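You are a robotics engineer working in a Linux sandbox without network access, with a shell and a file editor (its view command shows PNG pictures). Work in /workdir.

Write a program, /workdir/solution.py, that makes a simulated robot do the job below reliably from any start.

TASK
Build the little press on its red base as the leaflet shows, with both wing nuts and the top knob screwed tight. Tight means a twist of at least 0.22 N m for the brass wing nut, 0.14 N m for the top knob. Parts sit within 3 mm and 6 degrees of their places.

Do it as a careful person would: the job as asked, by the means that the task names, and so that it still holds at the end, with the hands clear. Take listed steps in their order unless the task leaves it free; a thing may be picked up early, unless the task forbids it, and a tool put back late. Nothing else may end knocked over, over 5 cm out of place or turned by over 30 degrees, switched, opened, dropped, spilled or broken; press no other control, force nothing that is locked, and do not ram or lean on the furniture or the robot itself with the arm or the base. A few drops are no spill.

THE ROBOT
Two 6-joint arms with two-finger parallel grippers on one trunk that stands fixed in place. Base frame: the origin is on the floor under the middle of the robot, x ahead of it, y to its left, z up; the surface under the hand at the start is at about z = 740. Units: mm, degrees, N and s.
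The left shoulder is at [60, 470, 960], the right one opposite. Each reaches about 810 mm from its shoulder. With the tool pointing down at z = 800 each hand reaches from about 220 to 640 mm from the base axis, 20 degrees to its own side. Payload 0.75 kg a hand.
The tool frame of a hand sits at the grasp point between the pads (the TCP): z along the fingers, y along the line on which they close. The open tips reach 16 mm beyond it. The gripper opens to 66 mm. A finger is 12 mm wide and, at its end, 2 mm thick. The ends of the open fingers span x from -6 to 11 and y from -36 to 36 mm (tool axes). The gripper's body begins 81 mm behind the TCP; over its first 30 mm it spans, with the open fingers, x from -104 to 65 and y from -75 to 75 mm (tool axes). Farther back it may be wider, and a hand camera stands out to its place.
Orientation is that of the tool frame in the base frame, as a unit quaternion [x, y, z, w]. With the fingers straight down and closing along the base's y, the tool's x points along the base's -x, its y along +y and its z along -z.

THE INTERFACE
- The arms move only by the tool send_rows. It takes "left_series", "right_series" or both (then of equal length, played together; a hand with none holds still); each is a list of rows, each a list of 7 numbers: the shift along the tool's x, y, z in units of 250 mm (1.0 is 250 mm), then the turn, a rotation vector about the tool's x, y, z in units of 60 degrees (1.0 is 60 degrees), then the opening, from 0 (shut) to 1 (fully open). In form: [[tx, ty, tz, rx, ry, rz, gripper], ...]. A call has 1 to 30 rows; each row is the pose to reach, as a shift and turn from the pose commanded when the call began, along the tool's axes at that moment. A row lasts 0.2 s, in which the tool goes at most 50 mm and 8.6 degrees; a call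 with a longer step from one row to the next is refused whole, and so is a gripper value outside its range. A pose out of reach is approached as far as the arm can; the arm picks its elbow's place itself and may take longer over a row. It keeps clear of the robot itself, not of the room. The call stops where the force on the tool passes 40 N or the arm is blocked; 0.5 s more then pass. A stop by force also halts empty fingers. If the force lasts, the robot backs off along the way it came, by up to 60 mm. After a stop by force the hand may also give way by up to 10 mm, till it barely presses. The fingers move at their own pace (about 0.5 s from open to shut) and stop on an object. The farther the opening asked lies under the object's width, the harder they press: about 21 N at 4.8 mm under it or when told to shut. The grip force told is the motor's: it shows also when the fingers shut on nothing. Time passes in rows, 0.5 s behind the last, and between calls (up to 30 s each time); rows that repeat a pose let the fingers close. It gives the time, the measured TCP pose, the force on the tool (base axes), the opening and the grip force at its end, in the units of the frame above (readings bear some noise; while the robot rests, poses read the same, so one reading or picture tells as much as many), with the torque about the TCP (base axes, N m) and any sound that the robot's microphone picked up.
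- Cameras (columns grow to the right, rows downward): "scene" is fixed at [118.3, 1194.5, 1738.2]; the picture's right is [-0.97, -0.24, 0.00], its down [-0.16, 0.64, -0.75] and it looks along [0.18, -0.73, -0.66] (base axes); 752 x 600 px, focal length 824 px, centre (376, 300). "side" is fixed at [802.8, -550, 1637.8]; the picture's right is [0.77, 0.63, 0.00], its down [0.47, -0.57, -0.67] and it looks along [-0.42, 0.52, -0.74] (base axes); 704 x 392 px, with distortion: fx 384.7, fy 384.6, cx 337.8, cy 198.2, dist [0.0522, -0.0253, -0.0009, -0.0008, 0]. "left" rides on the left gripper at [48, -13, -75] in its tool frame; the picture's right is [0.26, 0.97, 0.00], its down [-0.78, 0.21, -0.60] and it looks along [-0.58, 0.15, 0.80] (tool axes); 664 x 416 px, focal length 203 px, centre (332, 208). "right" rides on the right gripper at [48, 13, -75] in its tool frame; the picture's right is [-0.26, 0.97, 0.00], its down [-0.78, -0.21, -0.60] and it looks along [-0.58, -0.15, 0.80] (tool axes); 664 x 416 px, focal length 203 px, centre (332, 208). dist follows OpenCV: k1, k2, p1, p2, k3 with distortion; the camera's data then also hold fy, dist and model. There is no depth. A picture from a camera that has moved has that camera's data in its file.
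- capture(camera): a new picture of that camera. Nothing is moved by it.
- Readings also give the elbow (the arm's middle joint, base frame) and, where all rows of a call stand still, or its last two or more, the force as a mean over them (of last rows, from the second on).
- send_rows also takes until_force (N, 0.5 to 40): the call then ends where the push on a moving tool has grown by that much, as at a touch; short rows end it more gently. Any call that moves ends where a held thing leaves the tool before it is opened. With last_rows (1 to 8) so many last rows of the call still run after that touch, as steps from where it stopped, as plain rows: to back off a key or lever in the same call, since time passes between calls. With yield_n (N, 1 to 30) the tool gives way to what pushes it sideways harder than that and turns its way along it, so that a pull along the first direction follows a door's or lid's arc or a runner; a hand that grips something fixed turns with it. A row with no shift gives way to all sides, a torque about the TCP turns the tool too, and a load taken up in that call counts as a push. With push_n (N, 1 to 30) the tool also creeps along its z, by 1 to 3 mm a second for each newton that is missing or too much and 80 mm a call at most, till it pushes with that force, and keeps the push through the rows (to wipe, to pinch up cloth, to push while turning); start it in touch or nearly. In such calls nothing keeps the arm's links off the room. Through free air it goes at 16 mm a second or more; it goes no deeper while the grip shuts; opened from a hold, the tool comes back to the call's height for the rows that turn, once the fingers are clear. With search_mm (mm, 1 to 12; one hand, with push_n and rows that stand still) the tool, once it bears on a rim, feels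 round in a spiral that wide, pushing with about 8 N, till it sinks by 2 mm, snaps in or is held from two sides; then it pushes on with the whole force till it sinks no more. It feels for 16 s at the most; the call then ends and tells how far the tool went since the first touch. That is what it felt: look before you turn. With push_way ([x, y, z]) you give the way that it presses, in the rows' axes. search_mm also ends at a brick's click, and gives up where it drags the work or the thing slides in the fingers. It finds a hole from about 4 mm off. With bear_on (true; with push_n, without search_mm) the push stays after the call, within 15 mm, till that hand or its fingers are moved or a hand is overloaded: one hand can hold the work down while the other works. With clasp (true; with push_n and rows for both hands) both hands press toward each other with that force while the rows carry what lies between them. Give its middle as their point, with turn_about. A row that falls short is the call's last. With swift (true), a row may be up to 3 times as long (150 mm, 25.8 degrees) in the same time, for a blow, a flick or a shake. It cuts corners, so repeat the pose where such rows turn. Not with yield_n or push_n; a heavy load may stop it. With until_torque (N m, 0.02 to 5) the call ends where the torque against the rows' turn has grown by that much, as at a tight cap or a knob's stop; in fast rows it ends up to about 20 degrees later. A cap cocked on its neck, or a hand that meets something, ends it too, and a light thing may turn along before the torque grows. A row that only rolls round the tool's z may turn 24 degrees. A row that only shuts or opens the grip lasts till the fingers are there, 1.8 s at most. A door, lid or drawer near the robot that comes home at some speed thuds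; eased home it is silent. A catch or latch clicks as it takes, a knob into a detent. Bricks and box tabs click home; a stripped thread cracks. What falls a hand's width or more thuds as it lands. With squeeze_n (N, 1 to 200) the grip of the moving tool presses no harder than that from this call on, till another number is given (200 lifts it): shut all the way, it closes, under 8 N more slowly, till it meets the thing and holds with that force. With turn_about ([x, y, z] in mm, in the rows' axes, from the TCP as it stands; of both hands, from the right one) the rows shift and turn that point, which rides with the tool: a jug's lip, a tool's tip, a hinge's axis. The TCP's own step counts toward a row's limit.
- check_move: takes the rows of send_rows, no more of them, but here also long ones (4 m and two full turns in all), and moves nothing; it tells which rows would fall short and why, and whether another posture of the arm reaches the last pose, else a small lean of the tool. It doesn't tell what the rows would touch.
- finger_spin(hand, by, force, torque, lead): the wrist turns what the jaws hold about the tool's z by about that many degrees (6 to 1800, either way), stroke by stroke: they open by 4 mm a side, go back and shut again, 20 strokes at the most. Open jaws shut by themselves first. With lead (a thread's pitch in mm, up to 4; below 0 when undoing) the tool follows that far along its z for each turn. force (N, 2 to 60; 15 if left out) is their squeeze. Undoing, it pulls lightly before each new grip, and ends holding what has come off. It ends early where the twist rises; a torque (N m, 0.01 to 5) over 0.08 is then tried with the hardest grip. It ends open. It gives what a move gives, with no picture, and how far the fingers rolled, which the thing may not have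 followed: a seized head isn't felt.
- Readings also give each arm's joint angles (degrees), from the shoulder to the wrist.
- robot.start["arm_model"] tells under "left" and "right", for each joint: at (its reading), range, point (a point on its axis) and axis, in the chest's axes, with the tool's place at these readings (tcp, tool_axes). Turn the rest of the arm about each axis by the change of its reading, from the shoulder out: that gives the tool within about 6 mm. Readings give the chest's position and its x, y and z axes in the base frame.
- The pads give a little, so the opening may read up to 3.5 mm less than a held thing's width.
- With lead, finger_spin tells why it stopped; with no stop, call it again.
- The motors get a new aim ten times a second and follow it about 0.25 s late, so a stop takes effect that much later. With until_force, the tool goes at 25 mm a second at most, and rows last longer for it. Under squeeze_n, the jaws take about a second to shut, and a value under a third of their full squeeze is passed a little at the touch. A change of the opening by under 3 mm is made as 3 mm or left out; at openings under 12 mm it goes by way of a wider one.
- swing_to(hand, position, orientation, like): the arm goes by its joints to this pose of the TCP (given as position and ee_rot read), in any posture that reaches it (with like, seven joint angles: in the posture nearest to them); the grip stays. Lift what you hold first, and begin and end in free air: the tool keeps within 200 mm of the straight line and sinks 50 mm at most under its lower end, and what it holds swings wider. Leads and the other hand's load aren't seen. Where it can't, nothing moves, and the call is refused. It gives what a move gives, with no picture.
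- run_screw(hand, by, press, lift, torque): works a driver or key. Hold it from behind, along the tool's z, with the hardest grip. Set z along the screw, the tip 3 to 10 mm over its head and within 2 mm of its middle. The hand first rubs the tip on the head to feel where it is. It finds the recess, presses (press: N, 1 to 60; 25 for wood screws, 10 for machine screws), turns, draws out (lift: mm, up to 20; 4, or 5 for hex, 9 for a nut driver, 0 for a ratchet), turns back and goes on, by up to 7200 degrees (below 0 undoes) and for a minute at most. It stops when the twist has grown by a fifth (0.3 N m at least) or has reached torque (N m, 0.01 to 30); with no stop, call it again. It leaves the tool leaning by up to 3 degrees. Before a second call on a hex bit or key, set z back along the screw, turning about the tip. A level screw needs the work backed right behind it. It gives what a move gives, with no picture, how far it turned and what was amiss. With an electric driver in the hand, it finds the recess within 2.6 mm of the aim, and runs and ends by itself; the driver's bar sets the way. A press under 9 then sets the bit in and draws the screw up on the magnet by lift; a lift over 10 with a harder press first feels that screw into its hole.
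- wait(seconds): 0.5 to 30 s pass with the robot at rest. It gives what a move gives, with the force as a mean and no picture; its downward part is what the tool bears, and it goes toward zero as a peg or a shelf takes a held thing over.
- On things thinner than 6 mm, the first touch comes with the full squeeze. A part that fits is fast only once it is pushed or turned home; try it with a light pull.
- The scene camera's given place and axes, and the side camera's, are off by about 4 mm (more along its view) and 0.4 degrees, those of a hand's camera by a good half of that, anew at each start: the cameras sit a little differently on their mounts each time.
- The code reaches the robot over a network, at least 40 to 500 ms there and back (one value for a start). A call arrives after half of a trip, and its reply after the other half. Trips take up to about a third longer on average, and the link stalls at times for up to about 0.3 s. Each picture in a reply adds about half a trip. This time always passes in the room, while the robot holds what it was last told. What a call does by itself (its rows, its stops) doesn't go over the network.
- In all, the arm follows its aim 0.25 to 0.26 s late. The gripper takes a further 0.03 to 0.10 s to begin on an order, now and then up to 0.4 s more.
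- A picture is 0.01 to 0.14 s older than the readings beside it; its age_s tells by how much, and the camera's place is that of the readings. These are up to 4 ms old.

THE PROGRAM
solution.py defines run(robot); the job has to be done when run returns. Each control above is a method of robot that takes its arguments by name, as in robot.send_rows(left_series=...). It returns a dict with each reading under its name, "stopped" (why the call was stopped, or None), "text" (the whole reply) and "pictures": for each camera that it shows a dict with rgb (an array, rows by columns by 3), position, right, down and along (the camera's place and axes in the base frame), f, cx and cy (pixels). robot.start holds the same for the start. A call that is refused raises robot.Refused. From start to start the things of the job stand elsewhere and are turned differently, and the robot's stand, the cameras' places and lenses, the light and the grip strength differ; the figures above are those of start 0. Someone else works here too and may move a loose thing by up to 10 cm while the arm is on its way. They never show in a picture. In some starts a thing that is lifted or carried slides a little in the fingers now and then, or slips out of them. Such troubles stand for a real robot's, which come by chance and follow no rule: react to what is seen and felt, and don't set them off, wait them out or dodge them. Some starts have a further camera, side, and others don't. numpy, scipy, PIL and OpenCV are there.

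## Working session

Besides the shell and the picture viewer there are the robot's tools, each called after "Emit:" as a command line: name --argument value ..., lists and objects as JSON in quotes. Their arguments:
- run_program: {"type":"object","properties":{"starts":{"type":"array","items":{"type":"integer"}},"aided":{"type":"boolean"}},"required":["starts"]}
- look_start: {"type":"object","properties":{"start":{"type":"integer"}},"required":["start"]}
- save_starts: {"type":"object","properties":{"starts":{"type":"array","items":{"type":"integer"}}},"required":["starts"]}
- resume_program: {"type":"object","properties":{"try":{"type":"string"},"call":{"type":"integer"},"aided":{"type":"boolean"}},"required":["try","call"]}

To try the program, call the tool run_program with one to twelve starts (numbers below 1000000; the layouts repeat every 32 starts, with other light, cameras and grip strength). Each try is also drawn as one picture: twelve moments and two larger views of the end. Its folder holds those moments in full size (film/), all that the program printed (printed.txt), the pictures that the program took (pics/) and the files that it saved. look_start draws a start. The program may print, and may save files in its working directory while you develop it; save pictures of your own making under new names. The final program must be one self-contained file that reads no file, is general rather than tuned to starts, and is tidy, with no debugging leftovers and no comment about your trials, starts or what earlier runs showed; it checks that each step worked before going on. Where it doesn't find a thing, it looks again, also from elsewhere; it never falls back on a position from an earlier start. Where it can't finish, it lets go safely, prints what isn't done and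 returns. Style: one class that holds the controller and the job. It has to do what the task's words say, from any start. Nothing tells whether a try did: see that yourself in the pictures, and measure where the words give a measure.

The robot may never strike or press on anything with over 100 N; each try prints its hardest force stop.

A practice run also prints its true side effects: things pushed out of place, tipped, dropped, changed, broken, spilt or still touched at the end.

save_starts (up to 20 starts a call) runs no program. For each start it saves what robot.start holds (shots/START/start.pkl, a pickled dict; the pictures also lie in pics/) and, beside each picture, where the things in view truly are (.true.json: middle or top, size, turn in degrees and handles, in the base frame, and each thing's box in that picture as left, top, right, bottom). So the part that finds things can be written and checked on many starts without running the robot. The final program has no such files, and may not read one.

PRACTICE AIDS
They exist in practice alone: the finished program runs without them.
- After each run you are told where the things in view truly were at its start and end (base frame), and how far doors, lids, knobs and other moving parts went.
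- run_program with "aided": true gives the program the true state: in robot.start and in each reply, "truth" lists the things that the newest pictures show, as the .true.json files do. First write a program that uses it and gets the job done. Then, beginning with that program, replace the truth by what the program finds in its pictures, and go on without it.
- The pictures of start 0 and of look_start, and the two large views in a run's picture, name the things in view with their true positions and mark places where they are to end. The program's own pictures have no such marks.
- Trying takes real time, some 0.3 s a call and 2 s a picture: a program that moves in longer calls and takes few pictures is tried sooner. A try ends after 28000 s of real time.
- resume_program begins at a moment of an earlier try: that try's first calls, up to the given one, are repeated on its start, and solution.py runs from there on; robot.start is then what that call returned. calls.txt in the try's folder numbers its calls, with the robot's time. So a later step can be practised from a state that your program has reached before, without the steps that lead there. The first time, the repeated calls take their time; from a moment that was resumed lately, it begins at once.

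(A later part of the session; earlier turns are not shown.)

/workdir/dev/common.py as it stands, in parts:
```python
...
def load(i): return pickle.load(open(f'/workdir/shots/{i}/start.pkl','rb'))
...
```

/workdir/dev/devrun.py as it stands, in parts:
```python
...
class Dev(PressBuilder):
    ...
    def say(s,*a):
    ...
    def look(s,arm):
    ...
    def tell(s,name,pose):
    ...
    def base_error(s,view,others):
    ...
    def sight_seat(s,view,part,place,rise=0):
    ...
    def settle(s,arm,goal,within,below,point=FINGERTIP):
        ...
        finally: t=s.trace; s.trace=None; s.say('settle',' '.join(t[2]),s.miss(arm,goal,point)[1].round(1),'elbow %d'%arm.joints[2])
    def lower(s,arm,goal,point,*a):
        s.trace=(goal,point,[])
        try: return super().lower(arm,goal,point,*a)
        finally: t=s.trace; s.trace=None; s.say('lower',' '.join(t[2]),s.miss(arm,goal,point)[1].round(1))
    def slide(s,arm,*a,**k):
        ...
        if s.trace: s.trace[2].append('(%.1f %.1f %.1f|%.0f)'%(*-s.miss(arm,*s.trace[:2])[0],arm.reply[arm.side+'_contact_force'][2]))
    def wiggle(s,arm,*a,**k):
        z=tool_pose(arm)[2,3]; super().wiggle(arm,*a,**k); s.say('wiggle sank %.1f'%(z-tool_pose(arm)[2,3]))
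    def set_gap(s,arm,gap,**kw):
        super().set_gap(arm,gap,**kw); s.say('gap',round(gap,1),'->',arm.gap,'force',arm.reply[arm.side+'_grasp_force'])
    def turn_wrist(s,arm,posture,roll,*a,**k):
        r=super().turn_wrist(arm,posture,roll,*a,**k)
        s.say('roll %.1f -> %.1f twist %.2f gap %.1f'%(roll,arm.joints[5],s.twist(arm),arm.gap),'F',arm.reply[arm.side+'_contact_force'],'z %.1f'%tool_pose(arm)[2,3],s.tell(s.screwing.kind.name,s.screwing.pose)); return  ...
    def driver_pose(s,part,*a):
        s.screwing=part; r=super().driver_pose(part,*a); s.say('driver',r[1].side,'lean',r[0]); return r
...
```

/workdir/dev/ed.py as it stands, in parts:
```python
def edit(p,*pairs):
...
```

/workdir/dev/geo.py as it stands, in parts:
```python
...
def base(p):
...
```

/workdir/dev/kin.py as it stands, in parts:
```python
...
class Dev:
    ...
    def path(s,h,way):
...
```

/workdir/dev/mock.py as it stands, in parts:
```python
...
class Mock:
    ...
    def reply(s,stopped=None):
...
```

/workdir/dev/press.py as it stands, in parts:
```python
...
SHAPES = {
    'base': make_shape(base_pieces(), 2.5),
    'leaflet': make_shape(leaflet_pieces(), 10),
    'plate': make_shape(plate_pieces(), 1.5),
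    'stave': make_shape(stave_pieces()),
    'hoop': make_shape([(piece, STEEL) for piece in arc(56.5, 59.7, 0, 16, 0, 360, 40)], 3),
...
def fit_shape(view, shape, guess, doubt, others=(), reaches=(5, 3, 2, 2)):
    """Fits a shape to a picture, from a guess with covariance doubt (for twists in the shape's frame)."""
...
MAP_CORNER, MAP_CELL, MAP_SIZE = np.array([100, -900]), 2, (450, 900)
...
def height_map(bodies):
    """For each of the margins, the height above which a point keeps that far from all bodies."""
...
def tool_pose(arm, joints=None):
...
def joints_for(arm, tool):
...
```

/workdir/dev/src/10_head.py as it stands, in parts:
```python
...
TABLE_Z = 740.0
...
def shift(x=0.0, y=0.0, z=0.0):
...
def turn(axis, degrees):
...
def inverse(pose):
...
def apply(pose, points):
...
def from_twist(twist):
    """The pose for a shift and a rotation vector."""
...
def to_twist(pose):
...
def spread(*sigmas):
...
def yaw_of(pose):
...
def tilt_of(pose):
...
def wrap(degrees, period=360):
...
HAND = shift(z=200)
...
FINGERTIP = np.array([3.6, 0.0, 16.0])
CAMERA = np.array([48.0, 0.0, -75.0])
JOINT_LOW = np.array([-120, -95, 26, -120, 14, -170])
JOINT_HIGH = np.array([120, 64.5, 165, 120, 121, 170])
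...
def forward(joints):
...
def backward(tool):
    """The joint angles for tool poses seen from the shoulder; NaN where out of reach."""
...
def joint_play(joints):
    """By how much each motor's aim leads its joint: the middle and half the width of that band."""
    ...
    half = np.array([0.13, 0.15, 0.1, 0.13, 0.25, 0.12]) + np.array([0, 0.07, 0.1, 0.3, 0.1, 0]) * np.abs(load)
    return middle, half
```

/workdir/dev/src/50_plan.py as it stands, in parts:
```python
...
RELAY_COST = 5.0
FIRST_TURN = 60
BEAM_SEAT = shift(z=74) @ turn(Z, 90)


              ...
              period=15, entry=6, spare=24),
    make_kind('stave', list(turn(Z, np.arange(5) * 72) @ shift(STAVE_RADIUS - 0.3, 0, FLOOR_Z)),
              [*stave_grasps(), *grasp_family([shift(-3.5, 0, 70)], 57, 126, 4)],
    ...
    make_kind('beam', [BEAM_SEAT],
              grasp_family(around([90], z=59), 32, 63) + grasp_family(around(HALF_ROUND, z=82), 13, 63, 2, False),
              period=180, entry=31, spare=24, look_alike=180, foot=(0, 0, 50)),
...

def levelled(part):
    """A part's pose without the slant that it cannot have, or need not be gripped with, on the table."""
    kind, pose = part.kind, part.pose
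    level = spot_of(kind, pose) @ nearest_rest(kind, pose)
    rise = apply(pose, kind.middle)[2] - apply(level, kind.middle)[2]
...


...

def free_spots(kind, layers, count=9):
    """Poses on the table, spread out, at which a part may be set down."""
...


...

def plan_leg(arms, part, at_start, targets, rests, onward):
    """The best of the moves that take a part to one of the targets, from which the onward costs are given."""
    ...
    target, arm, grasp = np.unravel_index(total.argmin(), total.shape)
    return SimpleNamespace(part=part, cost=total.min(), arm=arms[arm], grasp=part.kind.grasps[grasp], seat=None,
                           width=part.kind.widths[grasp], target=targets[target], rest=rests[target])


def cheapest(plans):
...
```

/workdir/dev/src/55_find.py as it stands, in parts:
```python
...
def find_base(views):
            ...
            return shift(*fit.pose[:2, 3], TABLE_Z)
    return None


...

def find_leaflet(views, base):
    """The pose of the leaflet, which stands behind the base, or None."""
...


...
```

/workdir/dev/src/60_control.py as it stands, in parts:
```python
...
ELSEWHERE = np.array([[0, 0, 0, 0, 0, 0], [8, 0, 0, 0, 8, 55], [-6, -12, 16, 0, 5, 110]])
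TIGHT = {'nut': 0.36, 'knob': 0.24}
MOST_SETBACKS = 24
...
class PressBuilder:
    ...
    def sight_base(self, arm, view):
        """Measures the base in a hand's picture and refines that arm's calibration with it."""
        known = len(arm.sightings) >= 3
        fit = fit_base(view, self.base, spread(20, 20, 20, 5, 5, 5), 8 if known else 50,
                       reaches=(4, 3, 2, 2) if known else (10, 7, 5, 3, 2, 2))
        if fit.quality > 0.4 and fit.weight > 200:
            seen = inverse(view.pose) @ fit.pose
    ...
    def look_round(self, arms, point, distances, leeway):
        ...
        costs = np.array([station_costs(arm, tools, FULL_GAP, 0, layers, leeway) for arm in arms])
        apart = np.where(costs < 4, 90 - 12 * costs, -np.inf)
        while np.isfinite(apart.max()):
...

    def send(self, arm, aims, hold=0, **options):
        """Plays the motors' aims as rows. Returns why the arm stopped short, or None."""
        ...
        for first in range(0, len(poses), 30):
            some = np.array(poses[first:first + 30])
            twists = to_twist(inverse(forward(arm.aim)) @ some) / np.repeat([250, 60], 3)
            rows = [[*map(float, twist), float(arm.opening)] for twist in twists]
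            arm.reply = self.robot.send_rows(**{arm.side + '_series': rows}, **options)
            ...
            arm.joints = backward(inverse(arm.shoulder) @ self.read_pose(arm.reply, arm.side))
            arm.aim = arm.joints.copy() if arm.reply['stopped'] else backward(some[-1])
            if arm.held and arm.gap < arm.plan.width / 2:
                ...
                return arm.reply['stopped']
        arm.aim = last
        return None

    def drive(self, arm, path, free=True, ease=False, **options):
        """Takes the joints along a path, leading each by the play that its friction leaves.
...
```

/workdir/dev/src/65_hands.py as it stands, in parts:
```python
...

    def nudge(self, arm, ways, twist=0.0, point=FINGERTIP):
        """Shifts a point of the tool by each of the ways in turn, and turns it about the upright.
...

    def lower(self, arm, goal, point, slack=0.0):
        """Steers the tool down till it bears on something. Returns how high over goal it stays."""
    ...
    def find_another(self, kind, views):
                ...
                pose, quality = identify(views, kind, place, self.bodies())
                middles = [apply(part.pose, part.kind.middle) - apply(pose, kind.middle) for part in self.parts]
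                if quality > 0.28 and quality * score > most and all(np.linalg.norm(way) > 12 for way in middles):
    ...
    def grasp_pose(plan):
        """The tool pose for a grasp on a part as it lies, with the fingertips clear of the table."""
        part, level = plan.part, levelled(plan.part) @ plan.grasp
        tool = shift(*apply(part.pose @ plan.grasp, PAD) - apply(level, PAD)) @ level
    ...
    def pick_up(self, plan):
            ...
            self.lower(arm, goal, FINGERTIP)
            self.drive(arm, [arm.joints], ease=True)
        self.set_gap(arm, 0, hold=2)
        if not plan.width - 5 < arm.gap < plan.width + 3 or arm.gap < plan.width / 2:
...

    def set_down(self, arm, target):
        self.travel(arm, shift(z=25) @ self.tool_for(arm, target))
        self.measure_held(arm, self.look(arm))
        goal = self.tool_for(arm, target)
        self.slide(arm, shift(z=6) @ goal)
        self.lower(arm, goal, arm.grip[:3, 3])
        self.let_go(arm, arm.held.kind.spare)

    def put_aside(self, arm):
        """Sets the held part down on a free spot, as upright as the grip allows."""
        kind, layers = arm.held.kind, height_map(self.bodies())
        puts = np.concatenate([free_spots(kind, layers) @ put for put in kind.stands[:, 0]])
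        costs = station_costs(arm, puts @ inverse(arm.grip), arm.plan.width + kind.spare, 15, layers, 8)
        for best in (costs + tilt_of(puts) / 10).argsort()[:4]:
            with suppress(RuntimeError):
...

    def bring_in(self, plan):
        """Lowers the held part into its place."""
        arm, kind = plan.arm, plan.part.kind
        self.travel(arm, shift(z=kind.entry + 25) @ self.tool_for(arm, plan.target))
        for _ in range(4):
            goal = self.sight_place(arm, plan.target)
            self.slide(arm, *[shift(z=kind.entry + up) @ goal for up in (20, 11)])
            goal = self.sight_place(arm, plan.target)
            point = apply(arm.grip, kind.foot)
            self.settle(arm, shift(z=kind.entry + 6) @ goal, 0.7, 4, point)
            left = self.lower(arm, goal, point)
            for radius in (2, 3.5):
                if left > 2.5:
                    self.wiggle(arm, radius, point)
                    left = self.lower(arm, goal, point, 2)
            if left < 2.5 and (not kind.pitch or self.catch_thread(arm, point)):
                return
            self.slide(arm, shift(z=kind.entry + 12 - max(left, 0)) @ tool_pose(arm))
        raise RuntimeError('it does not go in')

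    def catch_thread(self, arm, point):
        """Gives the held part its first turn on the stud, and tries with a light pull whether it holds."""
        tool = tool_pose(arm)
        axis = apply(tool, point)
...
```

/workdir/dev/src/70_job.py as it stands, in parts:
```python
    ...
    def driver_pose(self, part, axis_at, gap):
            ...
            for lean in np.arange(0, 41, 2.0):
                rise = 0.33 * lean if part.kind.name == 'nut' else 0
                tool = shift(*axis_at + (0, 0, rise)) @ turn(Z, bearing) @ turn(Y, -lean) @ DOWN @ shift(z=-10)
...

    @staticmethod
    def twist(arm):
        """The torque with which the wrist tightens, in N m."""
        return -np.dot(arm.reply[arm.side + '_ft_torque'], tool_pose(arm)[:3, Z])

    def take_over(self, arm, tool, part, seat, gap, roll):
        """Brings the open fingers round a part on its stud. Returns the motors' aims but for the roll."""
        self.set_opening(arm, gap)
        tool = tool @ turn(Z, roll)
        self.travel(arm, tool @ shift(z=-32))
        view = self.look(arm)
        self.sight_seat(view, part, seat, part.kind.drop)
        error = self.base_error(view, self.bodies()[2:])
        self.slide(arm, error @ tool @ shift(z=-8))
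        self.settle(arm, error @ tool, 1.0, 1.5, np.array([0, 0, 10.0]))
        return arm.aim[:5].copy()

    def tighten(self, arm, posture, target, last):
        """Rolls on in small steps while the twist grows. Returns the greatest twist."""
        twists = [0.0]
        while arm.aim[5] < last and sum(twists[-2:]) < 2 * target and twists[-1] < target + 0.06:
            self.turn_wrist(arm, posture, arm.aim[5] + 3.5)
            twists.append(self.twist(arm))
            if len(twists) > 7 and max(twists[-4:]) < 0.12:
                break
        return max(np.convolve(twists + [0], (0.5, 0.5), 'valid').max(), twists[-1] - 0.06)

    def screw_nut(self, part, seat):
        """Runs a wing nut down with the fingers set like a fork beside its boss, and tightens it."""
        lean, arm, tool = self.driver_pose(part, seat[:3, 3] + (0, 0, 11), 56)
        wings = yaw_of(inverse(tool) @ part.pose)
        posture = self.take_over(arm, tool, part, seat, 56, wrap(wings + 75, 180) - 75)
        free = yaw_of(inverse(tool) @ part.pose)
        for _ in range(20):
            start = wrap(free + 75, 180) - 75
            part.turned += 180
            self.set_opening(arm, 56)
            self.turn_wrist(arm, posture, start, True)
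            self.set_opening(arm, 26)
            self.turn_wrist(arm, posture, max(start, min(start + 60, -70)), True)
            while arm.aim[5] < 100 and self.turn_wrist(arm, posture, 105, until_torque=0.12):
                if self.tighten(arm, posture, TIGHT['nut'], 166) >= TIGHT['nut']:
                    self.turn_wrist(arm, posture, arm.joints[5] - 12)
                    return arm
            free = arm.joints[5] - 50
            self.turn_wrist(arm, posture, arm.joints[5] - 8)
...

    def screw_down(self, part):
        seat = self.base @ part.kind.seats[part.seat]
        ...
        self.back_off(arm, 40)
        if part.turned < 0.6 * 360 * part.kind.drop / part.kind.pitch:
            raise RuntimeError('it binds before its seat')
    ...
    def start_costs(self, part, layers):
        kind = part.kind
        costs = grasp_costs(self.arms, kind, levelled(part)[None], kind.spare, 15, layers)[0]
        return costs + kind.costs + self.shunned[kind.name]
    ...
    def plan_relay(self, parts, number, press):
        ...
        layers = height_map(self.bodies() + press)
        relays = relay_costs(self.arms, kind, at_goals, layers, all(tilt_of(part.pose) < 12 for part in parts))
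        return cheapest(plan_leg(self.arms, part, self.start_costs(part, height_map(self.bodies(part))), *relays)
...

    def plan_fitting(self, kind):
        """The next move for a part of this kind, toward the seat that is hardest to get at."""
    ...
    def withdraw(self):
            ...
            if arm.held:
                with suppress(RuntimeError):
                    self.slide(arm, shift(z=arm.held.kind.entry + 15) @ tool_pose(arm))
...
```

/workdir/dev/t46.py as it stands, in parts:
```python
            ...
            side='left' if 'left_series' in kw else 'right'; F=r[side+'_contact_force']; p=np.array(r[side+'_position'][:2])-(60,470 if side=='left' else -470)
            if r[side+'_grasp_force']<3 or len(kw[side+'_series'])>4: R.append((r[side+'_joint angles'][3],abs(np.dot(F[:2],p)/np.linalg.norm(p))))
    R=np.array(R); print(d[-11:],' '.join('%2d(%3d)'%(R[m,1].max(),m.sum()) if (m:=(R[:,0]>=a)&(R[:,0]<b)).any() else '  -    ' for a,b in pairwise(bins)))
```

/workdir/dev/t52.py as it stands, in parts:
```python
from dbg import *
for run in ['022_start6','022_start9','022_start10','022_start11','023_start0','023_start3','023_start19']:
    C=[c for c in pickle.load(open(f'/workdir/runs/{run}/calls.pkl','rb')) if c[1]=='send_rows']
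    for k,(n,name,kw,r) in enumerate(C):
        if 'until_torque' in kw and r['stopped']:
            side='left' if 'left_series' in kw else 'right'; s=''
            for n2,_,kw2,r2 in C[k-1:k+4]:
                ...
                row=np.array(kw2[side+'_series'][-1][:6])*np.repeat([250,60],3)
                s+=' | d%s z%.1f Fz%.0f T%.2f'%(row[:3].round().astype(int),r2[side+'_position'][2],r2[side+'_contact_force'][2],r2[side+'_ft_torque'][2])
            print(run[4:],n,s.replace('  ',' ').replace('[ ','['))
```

```bash
cd /workdir/dev; python3 - <<'E'
from dbg import *
for run,a,b in (('023_start0',584,660),('023_start19',715,790)):
  out=[]
  for n,name,kw,r in pickle.load(open(f'/workdir/runs/{run}/calls.pkl','rb')):
    if a<=n<=b and name=='send_rows':
        side='left' if 'left_series' in kw else 'right'; R=np.array(kw[side+'_series'])[:,:6]*np.repeat([250,60],3)
        if n%4==0 or r['stopped']: print(n,len(R),R[-1].round(1),np.round(r[side+'_position'],1),np.round(r[side+'_joint angles'],1),'S'*bool(r['stopped']))
E
```

```text
588 1 [-0.  -0.9  5.   0.2 -0.1 -0. ] [412.9 138.4 908.9] [44.7 29.5  0.  76.7 -3.7 74.8 57.5] 
592 8 [ -0.    0.    0.    0.   -0.  163.5] [411.2 139.9 902.6] [  44.6   29.7    0.    77.7   -3.6   74.1 -104.8] 
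596 8 [  0.   0.   0.   0.   0. 175.] [412.2 140.5 901.6] [  44.5   29.7    0.    77.8   -3.6   73.8 -104.4] 
600 8 [  0.   0.   0.   0.   0. 175.] [411.9 140.  901.3] [  44.6   29.8    0.    77.7   -3.6   73.8 -104.2] 
604 8 [  0.   0.   0.   0.   0. 175.] [411.6 139.8 901. ] [  44.6   29.8    0.    77.7   -3.6   73.8 -104.5] 
608 8 [  0.   0.   0.   0.   0. 175.] [411.7 140.  901.1] [  44.6   29.8    0.    77.7   -3.6   73.9 -104.3] 
612 8 [  0.   0.   0.   0.   0. 175.] [412.2 140.9 901.1] [  44.5   29.8    0.    77.8   -3.7   73.9 -104.3] 
616 8 [  0.   0.   0.   0.   0. 175.] [411.7 140.3 901.2] [  44.6   29.8    0.    77.8   -3.6   73.9 -104.5] 
620 8 [  0.   0.   0.   0.   0. 175.] [411.2 139.4 901. ] [  44.7   29.8    0.    77.7   -3.6   73.7 -104.4] 
624 8 [  0.   0.   0.   0.   0. 175.] [411.7 140.7 901.4] [  44.6   29.8    0.    77.7   -3.7   74.  -104.5] 
628 8 [  0.   0.   0.   0.   0. 175.] [411.4 139.8 901.1] [  44.6   29.8    0.    77.7   -3.6   73.9 -104.5] 
632 8 [  0.   0.   0.   0.   0. 175.] [386.9 124.4 899. ] [47.5 29.8  0.  78.1 -2.1 75.2  9. ] S
636 1 [ 0.  -0.   0.  -0.  -0.   3.5] [386.  125.1 899.6] [47.5 29.7  0.  78.1 -2.2 75.5 -3.2] 
640 1 [ 0.   0.   0.  -0.  -0.   3.5] [384.7 121.5 899.6] [ 47.8  29.7   0.   78.2  -2.1  74.9 -18. ] 
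644 4 [ 0.   0.   0.  -0.   0.  55.3] [413.1 140.3 904. ] [44.4 29.5  0.  77.6 -3.4 73.8 70.9] 
648 4 [-0.   0.   0.  -0.   0.  55.8] [413.2 139.4 905.3] [44.5 29.4  0.  77.6 -3.4 73.8 70.9] 
652 4 [ 0.   0.   0.  -0.  -0.  55.6] [413.1 139.6 905.9] [44.4 29.3  0.  77.6 -3.4 73.8 71. ] 
653 8 [  0.   0.   0.   0.   0. 175.] [415.1 138.7 906.9] [44.4 29.3  0.  77.4 -3.5 73.5 43.3] S
656 1 [ 0.  -0.   0.   0.  -0.   3.5] [414.3 138.2 907.1] [44.5 29.3  0.  77.4 -3.5 73.6 33.8] 
658 1 [  0.   0.   0.  -0.  -0. -15.] [412.8 138.5 907.3] [44.6 29.3  0.  77.4 -3.3 74.  43.9] S
716 14 [  0.   0.   0.  -0.  -0. -60.] [413.   53.6 958.7] [  50.3   43.4    0.    42.5   -1.5   94.8 -149.4] 
720 15 [-0. -0. -0.  0.  0. 60.] [413.2  53.5 961.1] [ 50.3  43.3   0.   42.3  -1.7  95.  149.5] 
722 14 [  0.   0.   0.  -0.  -0. -60.] [411.9  52.7 963. ] [  50.4   43.     0.    42.4   -1.6   95.  -124. ] S
724 1 [ 0.  0. -0.  0. -0. -0.] [413.   52.2 964.4] [50.5 42.9  0.  42.4 -1.8 94.8 29.8] 
728 1 [-0.  -0.   0.   0.   0.   3.5] [412.2  52.9 966.2] [50.5 42.7  0.  42.3 -1.8 95.1 16.2] 
732 8 [   0.    -0.     0.    -0.    -0.  -144.5] [413.1  52.2 967.1] [ 50.5  42.6   0.   42.4  -1.8  94.6 149.6] 
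736 1 [ 0.  0. -0.  0. -0. -0.] [413.   52.3 970.4] [50.5 42.4  0.  42.1 -1.8 95.  30. ] 
740 1 [-0.  -0.   0.   0.   0.   3.5] [412.8  52.5 970.9] [50.5 42.4  0.  42.  -1.8 95.1 16.3] 
744 8 [   0.    -0.     0.    -0.    -0.  -144.5] [412.3  53.2 969.5] [ 50.4  42.3   0.   42.5  -1.8  94.9 149.5] 
748 1 [ 0.  0. -0.  0. -0. -0.] [412.5  52.3 971.6] [50.4 42.2  0.  42.3 -1.7 94.9 30. ] 
752 1 [-0.  -0.   0.   0.   0.   3.5] [412.5  52.2 971.5] [50.4 42.2  0.  42.3 -1.6 94.8 16.4] 
756 8 [   0.    -0.     0.    -0.    -0.  -144.5] [413.   52.7 972.3] [ 50.4  42.1   0.   42.2  -1.8  94.9 149.5] 
760 1 [ 0.  0. -0.  0. -0. -0.] [413.   52.2 973.2] [50.4 42.   0.  42.3 -1.7 94.8 29.9] 
764 1 [-0.  -0.   0.   0.   0.   3.5] [412.8  52.5 973.4] [50.4 42.   0.  42.3 -1.7 94.9 16.2] 
768 8 [   0.    -0.     0.    -0.    -0.  -144.5] [412.5  52.5 972.7] [ 50.4  42.    0.   42.4  -1.7  94.7 149.6] 
772 1 [ 0.  0. -0.  0. -0. -0.] [412.5  53.3 974.1] [50.4 42.   0.  42.2 -1.8 95.2 29.8] 
776 1 [-0.  -0.   0.   0.   0.   3.5] [412.3  53.2 975.6] [50.4 42.   0.  41.9 -1.8 95.4 16.3] 
780 8 [   0.    -0.     0.    -0.    -0.  -144.5] [413.   52.4 973.2] [ 50.4  41.9   0.   42.4  -1.7  94.6 149.5] 
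784 1 [ 0.  0. -0.  0. -0. -0.] [412.8  52.2 974.2] [50.4 41.9  0.  42.3 -1.7 94.7 30. ] 
788 1 [-0.  -0.   0.   0.   0.   3.5] [412.4  52.9 976. ] [50.4 41.9  0.  41.9 -1.7 95.4 16.1] 
```

```bash
cd /workdir/dev; cat > e1.py <<'E'
from ed import edit
edit('src/10_head.py',
 ("JOINT_LOW = np.array([-120, -95, 26, -120, 14, -170])","JOINT_LOW = np.array([-120, -95, 31, -120, 14, -170])"),
 ("""    return middle, half

""","""    return middle, half


def paced(start, aim, stride):
    \"\"\"The motors' aims for the rows from start to aim: slower at both ends, and where the arm is stretched.\"\"\"
    fine = np.linspace(start, aim, 61)
    poses = forward(fine)
    steps = np.linalg.norm(to_twist(inverse(poses[:-1]) @ poses[1:]).reshape(-1, 2, 3), axis=2)
    needs = (steps / (stride, 22 if np.allclose(aim[:5], start[:5]) else 8)).max(1)
    bends = np.abs(np.diff(fine[:, 2])) / np.interp(fine[1:, 2], (30, 60, 90), (1.5, 4, 12)) * 45 / max(stride, 28)
    clock = np.r_[0, np.cumsum(np.maximum(needs, bends) + 1e-6)]
    ticks = np.linspace(0, clock[-1], int(clock[-1]) + 2)[1:]
    if len(ticks) > 2:
        ticks = np.sort(np.r_[ticks, ticks[0] / 3, ticks[-1] - ticks[0] / 3])
    return [start + (aim - start) * share for share in np.interp(ticks, clock, np.linspace(0, 1, 61))]

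"""))
s=open('src/10_head.py').read().replace(" * 45 / max(stride, 28)",""); open('src/10_head.py','w').write(s)
edit('src/50_plan.py',
 ("STAVE_RADIUS - 0.3","STAVE_RADIUS + 0.2"),
 ("grasp_family(around(HALF_ROUND, z=82), 13, 63, 2, False)","grasp_family(around(HALF_ROUND, z=85), 15, 63, 2, False)"),
 (("def free_spots(","def plan_leg("),'''def free_places(kind, ways, layers, base, count=9):
    """Poses, spread over the free table, in which a part may be set down in these ways, and those it then rests in."""
    taken = (layers[0] > TABLE_Z).astype(np.uint8).reshape(MAP_SIZE)
    taken[:int(base[0, 3] - TABLE_FRONT + 10 + kind.middle[2] - MAP_CORNER[0]) // MAP_CELL] = 1
    free = cv2.distanceTransform(1 - taken, cv2.DIST_L2, 3) * MAP_CELL

    def room(points):
        return free[tuple(np.moveaxis((points[..., :2] - MAP_CORNER) // MAP_CELL, -1, 0).astype(int))]

    spots = np.mgrid[-180:170:10, -420:421:10].reshape(2, -1).T + (base[0, 3], 0)
    merit = np.minimum(room(spots) - kind.radius, 45) - np.abs(spots[:, 1]) / 12 - spots[:, 0] / 20
    merit[room(spots) < min(kind.radius, 60) + 14] = -np.inf
    chosen = []
    while len(chosen) < count and np.isfinite(merit.max()):
        chosen.append(spots[merit.argmax()])
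        merit[np.linalg.norm(spots - chosen[-1], axis=1) < 85] = -np.inf
    yaws = np.arange(0, 360, 30 if len(kind.grasps) < 150 else 72)
    places = np.array([shift(*spot, TABLE_Z) @ turn(Z, yaw) @ way
                       for spot in chosen for yaw in yaws for way in ways]).reshape(-1, 2, 4, 4)
    return places[room(apply(places, kind.points)).min((1, 2)) > 12].swapaxes(0, 1)


def relay_costs(arms, kind, puts, stands, at_goals, layers):
    """The cost of each grasp for setting a part down in each of the puts and going on from there."""
    at_puts = grasp_costs(arms, kind, puts, kind.spare, 15, layers)
    at_stands = at_puts[cKDTree(puts.reshape(-1, 16)).query(stands.reshape(-1, 16))[1]] + kind.costs
    finish = np.where((tilt_of(stands) < 10)[:, None, None], at_goals.min(0), np.inf)
    via = np.full(at_puts.shape, np.inf)
    for _ in range(3):
        rest = (at_stands + np.minimum(finish, via.min(0))).min((1, 2), keepdims=True)
        via = at_puts + rest + RELAY_COST
    return via


'''),
 ("    return SimpleNamespace(part=part, cost=total.min(), arm=arms[arm], grasp=part.kind.grasps[grasp], seat=None,\n                           width=part.kind.widths[grasp], target=targets[target], rest=rests[target])",
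  "    return SimpleNamespace(part=part, cost=total.min(), arm=arms[arm], grasp=part.kind.grasps[grasp], seat=None,\n                           width=part.kind.widths[grasp], origin=part.pose, target=targets[target], rest=rests[target])"),
 ("FIRST_TURN = 60\n","FIRST_TURN = 60\nTABLE_FRONT = 200\n"),
)
edit('src/55_find.py',
 ("""def find_leaflet(""",'''def fit_base_freely(view, guess, reach):
    """Fits the base for a camera that may be turned far from where it is taken to be."""
    doubt = spread(20, 20, 20, 5, 5, 5)
    rough = fit_base(view, guess, doubt, reach, reaches=(10, 7, 5, 3))
    return max((fit_shape(view, SHAPES['base'], rough.pose @ turn(Z, yaw), doubt, reaches=(7, 5, 3, 2, 2))
                for yaw in (0, -7, 7, -14, 14)), key=lambda fit: fit.quality)


def find_leaflet('''))
edit('src/60_control.py',
 (("        known = len(arm.sightings) >= 3","        if fit.quality > 0.4"),"        fit = fit_base_freely(view, self.base, 50 if len(arm.sightings) < 3 else 12)\n"),
 (("        apart = np.where(costs < 4","            with suppress"),'''        postures = np.array([joints_for(arm, tools) for arm in arms]) * (1, 1, 1, 1, 1, .5)
        apart = np.where(costs < 4, 90 - 12 * costs, -np.inf)
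        while np.isfinite(apart.max()):
            number, best = np.unravel_index(apart.argmax(), apart.shape)
            arm, unlike = arms[number], np.linalg.norm(postures[number] - postures[number, best], axis=1)
            apart[number] = np.fmin(apart[number], np.where(unlike > 15, unlike - 12 * costs[number], -np.inf))
'''),
 (("    def send(self","            some = np.array(poses"),'''    def send(self, arm, aims, hold=0, stride=45, **options):
        """Plays the motors' aims as rows. Returns why the arm stopped short, or None."""
        stride = min(stride, 28) if arm.held else stride
        steps = [step for start, aim in pairwise([arm.aim, *aims]) for step in paced(start, aim, stride)]
        steps += steps[-1:] * hold
        for first in range(0, len(steps), 30):
'''),
 ("""            some = np.array(poses[first:first + 30])
            twists = to_twist(inverse(forward(arm.aim)) @ some) / np.repeat([250, 60], 3)
""","""            some = np.array(steps[first:first + 30])
            twists = to_twist(inverse(forward(arm.aim)) @ forward(some)) / np.repeat([250, 60], 3)
"""),
 ("else backward(some[-1])","else some[-1]"),
 ("        arm.aim = last\n        return None","        return None"),
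 (("    def drive(self","    @staticmethod\n    def set_opening"),'''    def drive(self, arm, path, free=True, ease=False, hold=0, stride=45):
        """Takes the joints along a path, leading each by the play that its friction leaves.

        A free arm's miss at the end tells where its motors truly aim. With ease they end
        in the middle of their play, so that the tool pushes on nothing. The friction of a
        stretched arm reads as a force, so after a stop such an arm tries once more, slowly.
        """
        middle, half = joint_play(arm.joints)
        side = np.clip((arm.aim - arm.joints - middle) / half, -1, 1)
        aims, legs = [], list(pairwise([arm.joints, *path]))
        for last, joints in legs:
            side = np.clip(side + 4 * (joints - last), -1, 1)
            middle, half = joint_play(joints)
            aims.append(joints + middle + side * half * (not ease))
        if self.send(arm, aims, hold, stride):
            if stride < 45 or arm.joints[2] > 65:
                raise RuntimeError('the arm was stopped on its way')
            detours = [np.linalg.norm([a - arm.joints, b - arm.joints, a - b], axis=1) @ (1, 1, -1) for a, b in legs]
            self.drive(arm, path[np.argmin(detours):], free, ease, hold, 6)
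        elif free and not ease:
            arm.aim = arm.aim + 0.4 * (arm.joints - path[-1])

    def relax(self, arm):
        self.drive(arm, [arm.joints], ease=True)

'''),
)
edit('src/65_hands.py',
 (("    def nudge(self","    @staticmethod\n    def miss"),'''    @staticmethod
    def nudged(arm, ways, twist, point):
        """The motors' aims that shift a point of the tool by each of the ways, and turn it about the upright.

        The sideways part is left to the wrist, whose joints have the least play.
        """
        aim = forward(arm.aim)
        wrist, lever = apply(aim, -HAND[:3, 3]), aim[:3, :3] @ (point + HAND[:3, 3])
        poses = []
        for way in np.reshape(ways, (-1, 3)):
            spin = (np.radians(twist) * lever + (-way[1], way[0], 0)) / lever[2]
            rise = shift(z=way[2] - np.cross(spin, lever)[2])
            poses.append(rise @ from_twist(np.r_[wrist, np.degrees(spin)]) @ shift(*-wrist) @ aim)
        aims = backward(np.array(poses))
        if np.isnan(aims).any():
            raise RuntimeError('it is out of reach')
        return aims

    def nudge(self, arm, ways, twist=0.0, point=FINGERTIP):
        if self.send(arm, self.nudged(arm, ways, twist, point)):
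            raise RuntimeError('the arm was stopped on its way')

'''),
 (("    def lower(self","    def wiggle"),'''    def lower(self, arm, goal, point, slack=0.0, deepest=6):
        """Steers the tool down till it bears on something. Returns how high over goal it stays."""
        while (height := -self.miss(arm, goal, point)[0][2]) > -deepest and slack < (3 if self.bears(arm) else 13):
            slack = max(slack + 2.5 - self.step_down(arm, goal, point, 2.5), 0)
        return height

    def raise_to(self, arm, goal, point):
        for _ in range(15):
            if self.miss(arm, goal, point)[0][2] < 0.5:
                return
            self.step_down(arm, goal, point, -2.5)

'''),
 ("""            self.drive(arm, [arm.joints], ease=True)
        self.set_gap(arm, 0, hold=2)""","""            self.relax(arm)
        self.set_gap(arm, 0, hold=2)"""),
 ("""        self.drive(arm, [arm.joints], ease=True)
        arm.held, arm.free_force""","""        self.relax(arm)
        arm.held, arm.free_force"""),
 ("    def set_down(self, arm, target):\n","    def set_down(self, arm, target):\n        \"\"\"Sets the held part down on the table; one that is to tip into its rest is not pressed on it.\"\"\"\n"),
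 ("""        self.lower(arm, goal, arm.grip[:3, 3])
""","""        tipping = nearest_rest(arm.held.kind, target)[2, :3] @ target[2, :3] < 0.98
        self.lower(arm, goal, arm.grip[:3, 3], deepest=-1 if tipping else 6)
"""),
 (("    def put_aside(self","        for best in (costs"),'''    def put_aside(self, arm):
        """Sets the held part down on a free spot, as upright as the grip allows, or where it came from."""
        kind, layers = arm.held.kind, height_map(self.bodies())
        puts = np.vstack([[levelled(kind, arm.plan.origin)], free_places(kind, kind.stands, layers, self.base)[0]])
        costs = station_costs(arm, puts @ inverse(arm.grip), arm.plan.width + kind.spare, 15, layers, 8)
'''),
 ("levelled(plan.part) @ plan.grasp","levelled(plan.part.kind, plan.part.pose) @ plan.grasp"),
 ("middles = [apply(part.pose, part.kind.middle) - apply(pose, kind.middle) for part in self.parts]",
  "middles = [(apply(part.pose, part.kind.middle) - apply(pose, kind.middle))[:2] for part in self.parts]"),
 (("    def bring_in(self","    def catch_thread"),'''    def bring_in(self, plan):
        """Lowers the held part into its place, aiming a little to another side in each further attempt."""
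        arm, kind = plan.arm, plan.part.kind
        self.travel(arm, shift(z=kind.entry + 25) @ self.tool_for(arm, plan.target))
        for attempt in range(7):
            pivot = shift(z=kind.foot[2] or 400) @ turn(Z, 137.5 * attempt)
            target = plan.target @ pivot @ turn(X, np.degrees(1.4 * (attempt > 1) / pivot[2, 3])) @ inverse(pivot)
            goal = self.sight_place(arm, target)
            self.slide(arm, *[shift(z=kind.entry + up) @ goal for up in (20, 11)])
            goal = self.sight_place(arm, target)
            point = apply(arm.grip, kind.foot)
            self.settle(arm, shift(z=kind.entry + 6) @ goal, 0.7, 4, point)
            left = self.lower(arm, goal, point)
            for radius in (2, 3.5):
                if left > 2.5:
                    self.wiggle(arm, radius, point)
                    left = self.lower(arm, goal, point, 2)
            if left < 2.5 and (not kind.pitch or self.catch_thread(arm, point)):
                return self.raise_to(arm, goal, point) if kind.name == 'hoop' else None
            self.slide(arm, shift(z=kind.entry + 12 - max(left, 0)) @ tool_pose(arm))
        raise RuntimeError('it does not go in')

'''),
)
edit('src/50_plan.py',
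 ("""def levelled(part):
    \"\"\"A part's pose without the slant that it cannot have, or need not be gripped with, on the table.\"\"\"
    kind, pose = part.kind, part.pose
""","""def levelled(kind, pose):
    \"\"\"A part's pose without the slant that it cannot have, or need not be gripped with, on the table.\"\"\"
"""))
edit('src/70_job.py',
 ("levelled(part)[None]","levelled(kind, part.pose)[None]"),
 (("        relays = relay_costs(","    def plan_fitting"),'''        ways = kind.stands[:1] if all(tilt_of(part.pose) < 12 for part in parts) else kind.stands
        puts, stands = free_places(kind, ways, layers, self.base)
        if not len(puts):
            return SimpleNamespace(cost=np.inf)
        onward = relay_costs(self.arms, kind, puts, stands, at_goals, layers)
        return cheapest(plan_leg(self.arms, part, self.start_costs(part, height_map(self.bodies(part))),
                                 puts, stands, onward) for part in parts)

'''),
 ("rise = 0.33 * lean if part.kind.name == 'nut' else 0","rise = max(lean / 2 - 4, 0) if part.kind.name == 'nut' else 0"),
 (("    def turn_wrist(","    @staticmethod\n    def twist"),'''    def turn_wrist(self, arm, roll, first=(), **options):
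        """Rolls the wrist to an angle, after the aims in first. Returns whether it was stopped."""
        aims = [*first, np.r_[[arm.aim, *first][-1][:5], roll]]
        stopped = self.send(arm, aims, **options)
        if stopped:
            self.relax(arm)
        return bool(stopped)

    def reach_back(self, arm, goal, gap, roll):
        """Opens the fingers, steers the tool back to its place over the stud, off which it creeps, and rolls back."""
        middle, half = joint_play(arm.joints)
        arm.aim = np.clip(arm.aim, arm.joints + middle - 1.3 * half, arm.joints + middle + 1.3 * half)
        way = np.clip(self.miss(arm, goal, ON_AXIS)[0] * (0.6, 0.6, 1), -4, 4)
        self.set_opening(arm, gap)
        for _ in range(2):
            if not self.turn_wrist(arm, roll, [arm.aim, *self.nudged(arm, way, 0, ON_AXIS)], squeeze_n=200):
                return
        raise RuntimeError('the fingers are caught')

'''),
 (("    def take_over(","    def screw_down"),'''    def take_over(self, arm, tool, part, seat, gap, roll):
        """Brings the open fingers round a part on its stud. Returns the tool's pose for that."""
        self.set_opening(arm, gap)
        tool = tool @ turn(Z, roll)
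        self.travel(arm, tool @ shift(z=-32))
        view = self.look(arm)
        self.sight_seat(view, part, seat, part.kind.drop)
        goal = self.base_error(view, self.bodies()[2:]) @ tool
        self.slide(arm, goal @ shift(z=-8))
        self.settle(arm, shift(z=1.5) @ goal, 1.0, 1.5, ON_AXIS)
        self.relax(arm)
        return goal

    def tighten(self, arm, target, last):
        """Rolls on in small steps while the twist grows. Returns whether it has reached the target."""
        twists = [0.0]
        while arm.aim[5] < last and (len(twists) < 8 or max(twists[-4:]) > 0.12):
            self.turn_wrist(arm, arm.aim[5] + 3.5)
            twists.append(self.twist(arm))
            if sum(twists[-2:]) > 2 * target or twists[-1] > target + 0.06:
                return True
        return False

    def screw_nut(self, part, seat):
        """Runs a wing nut down with the fingers set like a fork beside its boss, and tightens it."""
        _, arm, tool = self.driver_pose(part, seat[:3, 3] + (0, 0, 15), 56)
        goal = self.take_over(arm, tool, part, seat, 56, wrap(yaw_of(inverse(tool) @ part.pose) + 75, 180) - 75)
        free = yaw_of(inverse(tool) @ part.pose)
        for _ in range(24):
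            start = wrap(free + 75, 180) - 75
            part.turned += 180
            self.reach_back(arm, goal, 56, start)
            self.set_opening(arm, 26)
            self.turn_wrist(arm, max(start, min(start + 60, -70)), [arm.aim])
            while arm.aim[5] < 100 and self.turn_wrist(arm, 105, until_torque=0.12):
                if self.tighten(arm, TIGHT['nut'], 166):
                    self.turn_wrist(arm, arm.joints[5] - 12)
                    return arm
            free = arm.joints[5] - 50
            self.turn_wrist(arm, arm.joints[5] - 8)
        raise RuntimeError('it does not come tight')

    def screw_knob(self, part, seat):
        """Runs the knob down in a light grip, which slips when it seats, and tightens it in a hard one."""
        lean, arm, tool = self.driver_pose(part, seat[:3, 3] + (0, 0, 15), 40)
        swing = np.interp(lean, (6, 20), (150, 45))
        goal = self.take_over(arm, tool, part, seat, 40, -swing)
        for _ in range(12):
            turns = max(part.kind.drop / part.kind.pitch - part.turned / 360, 0.8)
            for _ in range(round(turns * 180 / swing)):
                self.grip_knob(arm, goal, -swing, 8)
                self.turn_wrist(arm, swing)
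                part.turned += 2 * swing
            self.grip_knob(arm, goal, -30, 200)
            if self.tighten(arm, TIGHT['knob'], 45):
                self.turn_wrist(arm, arm.joints[5])
                self.set_gap(arm, 40)
                return arm
        raise RuntimeError('it does not come tight')

    def grip_knob(self, arm, goal, roll, squeeze):
        self.reach_back(arm, goal, 40, roll)
        self.set_gap(arm, 0, squeeze_n=squeeze)
        if not 22 < arm.gap < 32:
            raise RuntimeError('the grip missed')

'''),
 ("0.6 * 360 * part.kind.drop","0.85 * 360 * part.kind.drop"),
)
edit('src/60_control.py',("TIGHT = {","ON_AXIS = np.array([0, 0, 10.0])\nTIGHT = {"))
edit('devrun.py',
 (("    def turn_wrist(s","    def driver_pose"),'''    def turn_wrist(s,arm,roll,*a,**k):
        r=super().turn_wrist(arm,roll,*a,**k)
        s.say('roll %.1f -> %.1f twist %.2f gap %.1f'%(roll,arm.joints[5],s.twist(arm),arm.gap),'F',np.round(arm.reply[arm.side+'_contact_force']).astype(int),'off',(-s.miss(arm,s.goal,ON_AXIS)[0]).round(1),s.tell(s.screwing.kind.name,s.screwing.pose)[5:]); return r
    def take_over(s,*a):
        s.goal=super().take_over(*a); return s.goal
'''),
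 ("    def lower(s,arm,goal,point,*a):","    def raise_to(s,arm,goal,point):\n        s.trace=(goal,point,[])\n        try: return super().raise_to(arm,goal,point)\n        finally: t=s.trace; s.trace=None; s.say('raise',' '.join(t[2]))\n    def lower(s,arm,goal,point,*a,**k):"),
 ("super().lower(arm,goal,point,*a)","super().lower(arm,goal,point,*a,**k)"))
E
python3 e1.py && ./build.sh && cat t17.py | head -60
```

```text
import os
os.environ['OMP_NUM_THREADS']='1'; os.environ['OPENBLAS_NUM_THREADS']='1'
from dbg import *
import sys
cv2.setNumThreads(1)
B=pickle.load(open('/workdir/dev/bases.pkl','rb')); L=pickle.load(open('/workdir/dev/leaflets.pkl','rb'))
def world(i):
    d=PressBuilder.__new__(PressBuilder)
    def arm(side,s):
        sh=shift(60,470*s,960); m=np.array([s,1,1,s,1,s]); return SimpleNamespace(side=side,shoulder=sh,stand=sh,offsets=np.zeros(6),held=None,gap=66.,opening=1.,mirror=m,joints=PARKED*m)
    d.arms=[arm('left',1),arm('right',-1)]; d.base=shift(*B[i][:2,3],TABLE_Z); d.leaflet=L[i] if i!=14 else d.base@shift(260)
    d.parts=[SimpleNamespace(kind=KINDS[NAMES[t['name']]],pose=true_pose(t),seat=None,done=False) for t in truth(i) if NAMES.get(t['name']) in KINDS]
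    for p in d.parts: p.pose=spot_of(p.kind,p.pose)@nearest_rest(p.kind,p.pose)
    d.shunned={name:np.zeros((2,len(k.grasps))) for name,k in KINDS.items()}; d.fine=[]
    return d
def play(d,stop=None):
    out=[]
    for _ in range(30):
        if not d.undone(): break
        kind=d.undone()[0]
        if kind.name==stop: break
        if not d.loose(kind): out.append(kind.name+' unseen'); d.parts+=[SimpleNamespace(kind=kind,pose=d.base@kind.seats[k],seat=k,done=True) for k in d.open_seats(kind)]; continue
        try: p=d.plan_ahead(kind) or d.plan_fitting(kind)
        except RuntimeError as e: out.append('%s FAIL %s'%(kind.name,[q.pose[:2,3].round() for q in d.loose(kind)])); break
        lean=lambda T:round(180-tilt_of(T@p.grasp)); n=p.part.kind.name
        out.append('%s%s%s %s %.1f(%d,%d)'%(n,'' if p.seat is not None else '~','*' if p.width>50 or (n in('beam','nut') and p.width<14) else '',p.arm.side[0],p.cost,lean(p.part.pose),lean(p.target)))
        p.part.pose=p.rest
        if p.seat is not None:
            p.part.pose=shift(z=-kind.drop)@p.rest; p.part.seat=p.seat; p.part.done=True
            if kind.pitch:
                try: r=d.driver_pose(p.part,p.part.pose[:3,3]+(0,0,11 if n=='nut' else 20),56 if n=='nut' else 40); out[-1]+='D%s%d'%(r[1].side[0],r[0])
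                except RuntimeError: out[-1]+='DFAIL'
    return out
if __name__=='__main__':
    for i in map(int,sys.argv[1:]):
        d=world(i); t0=time.time(); out=play(d); print(i,d.base[:2,3],'%.0fs'%(time.time()-t0),'; '.join(out),flush=True)
```

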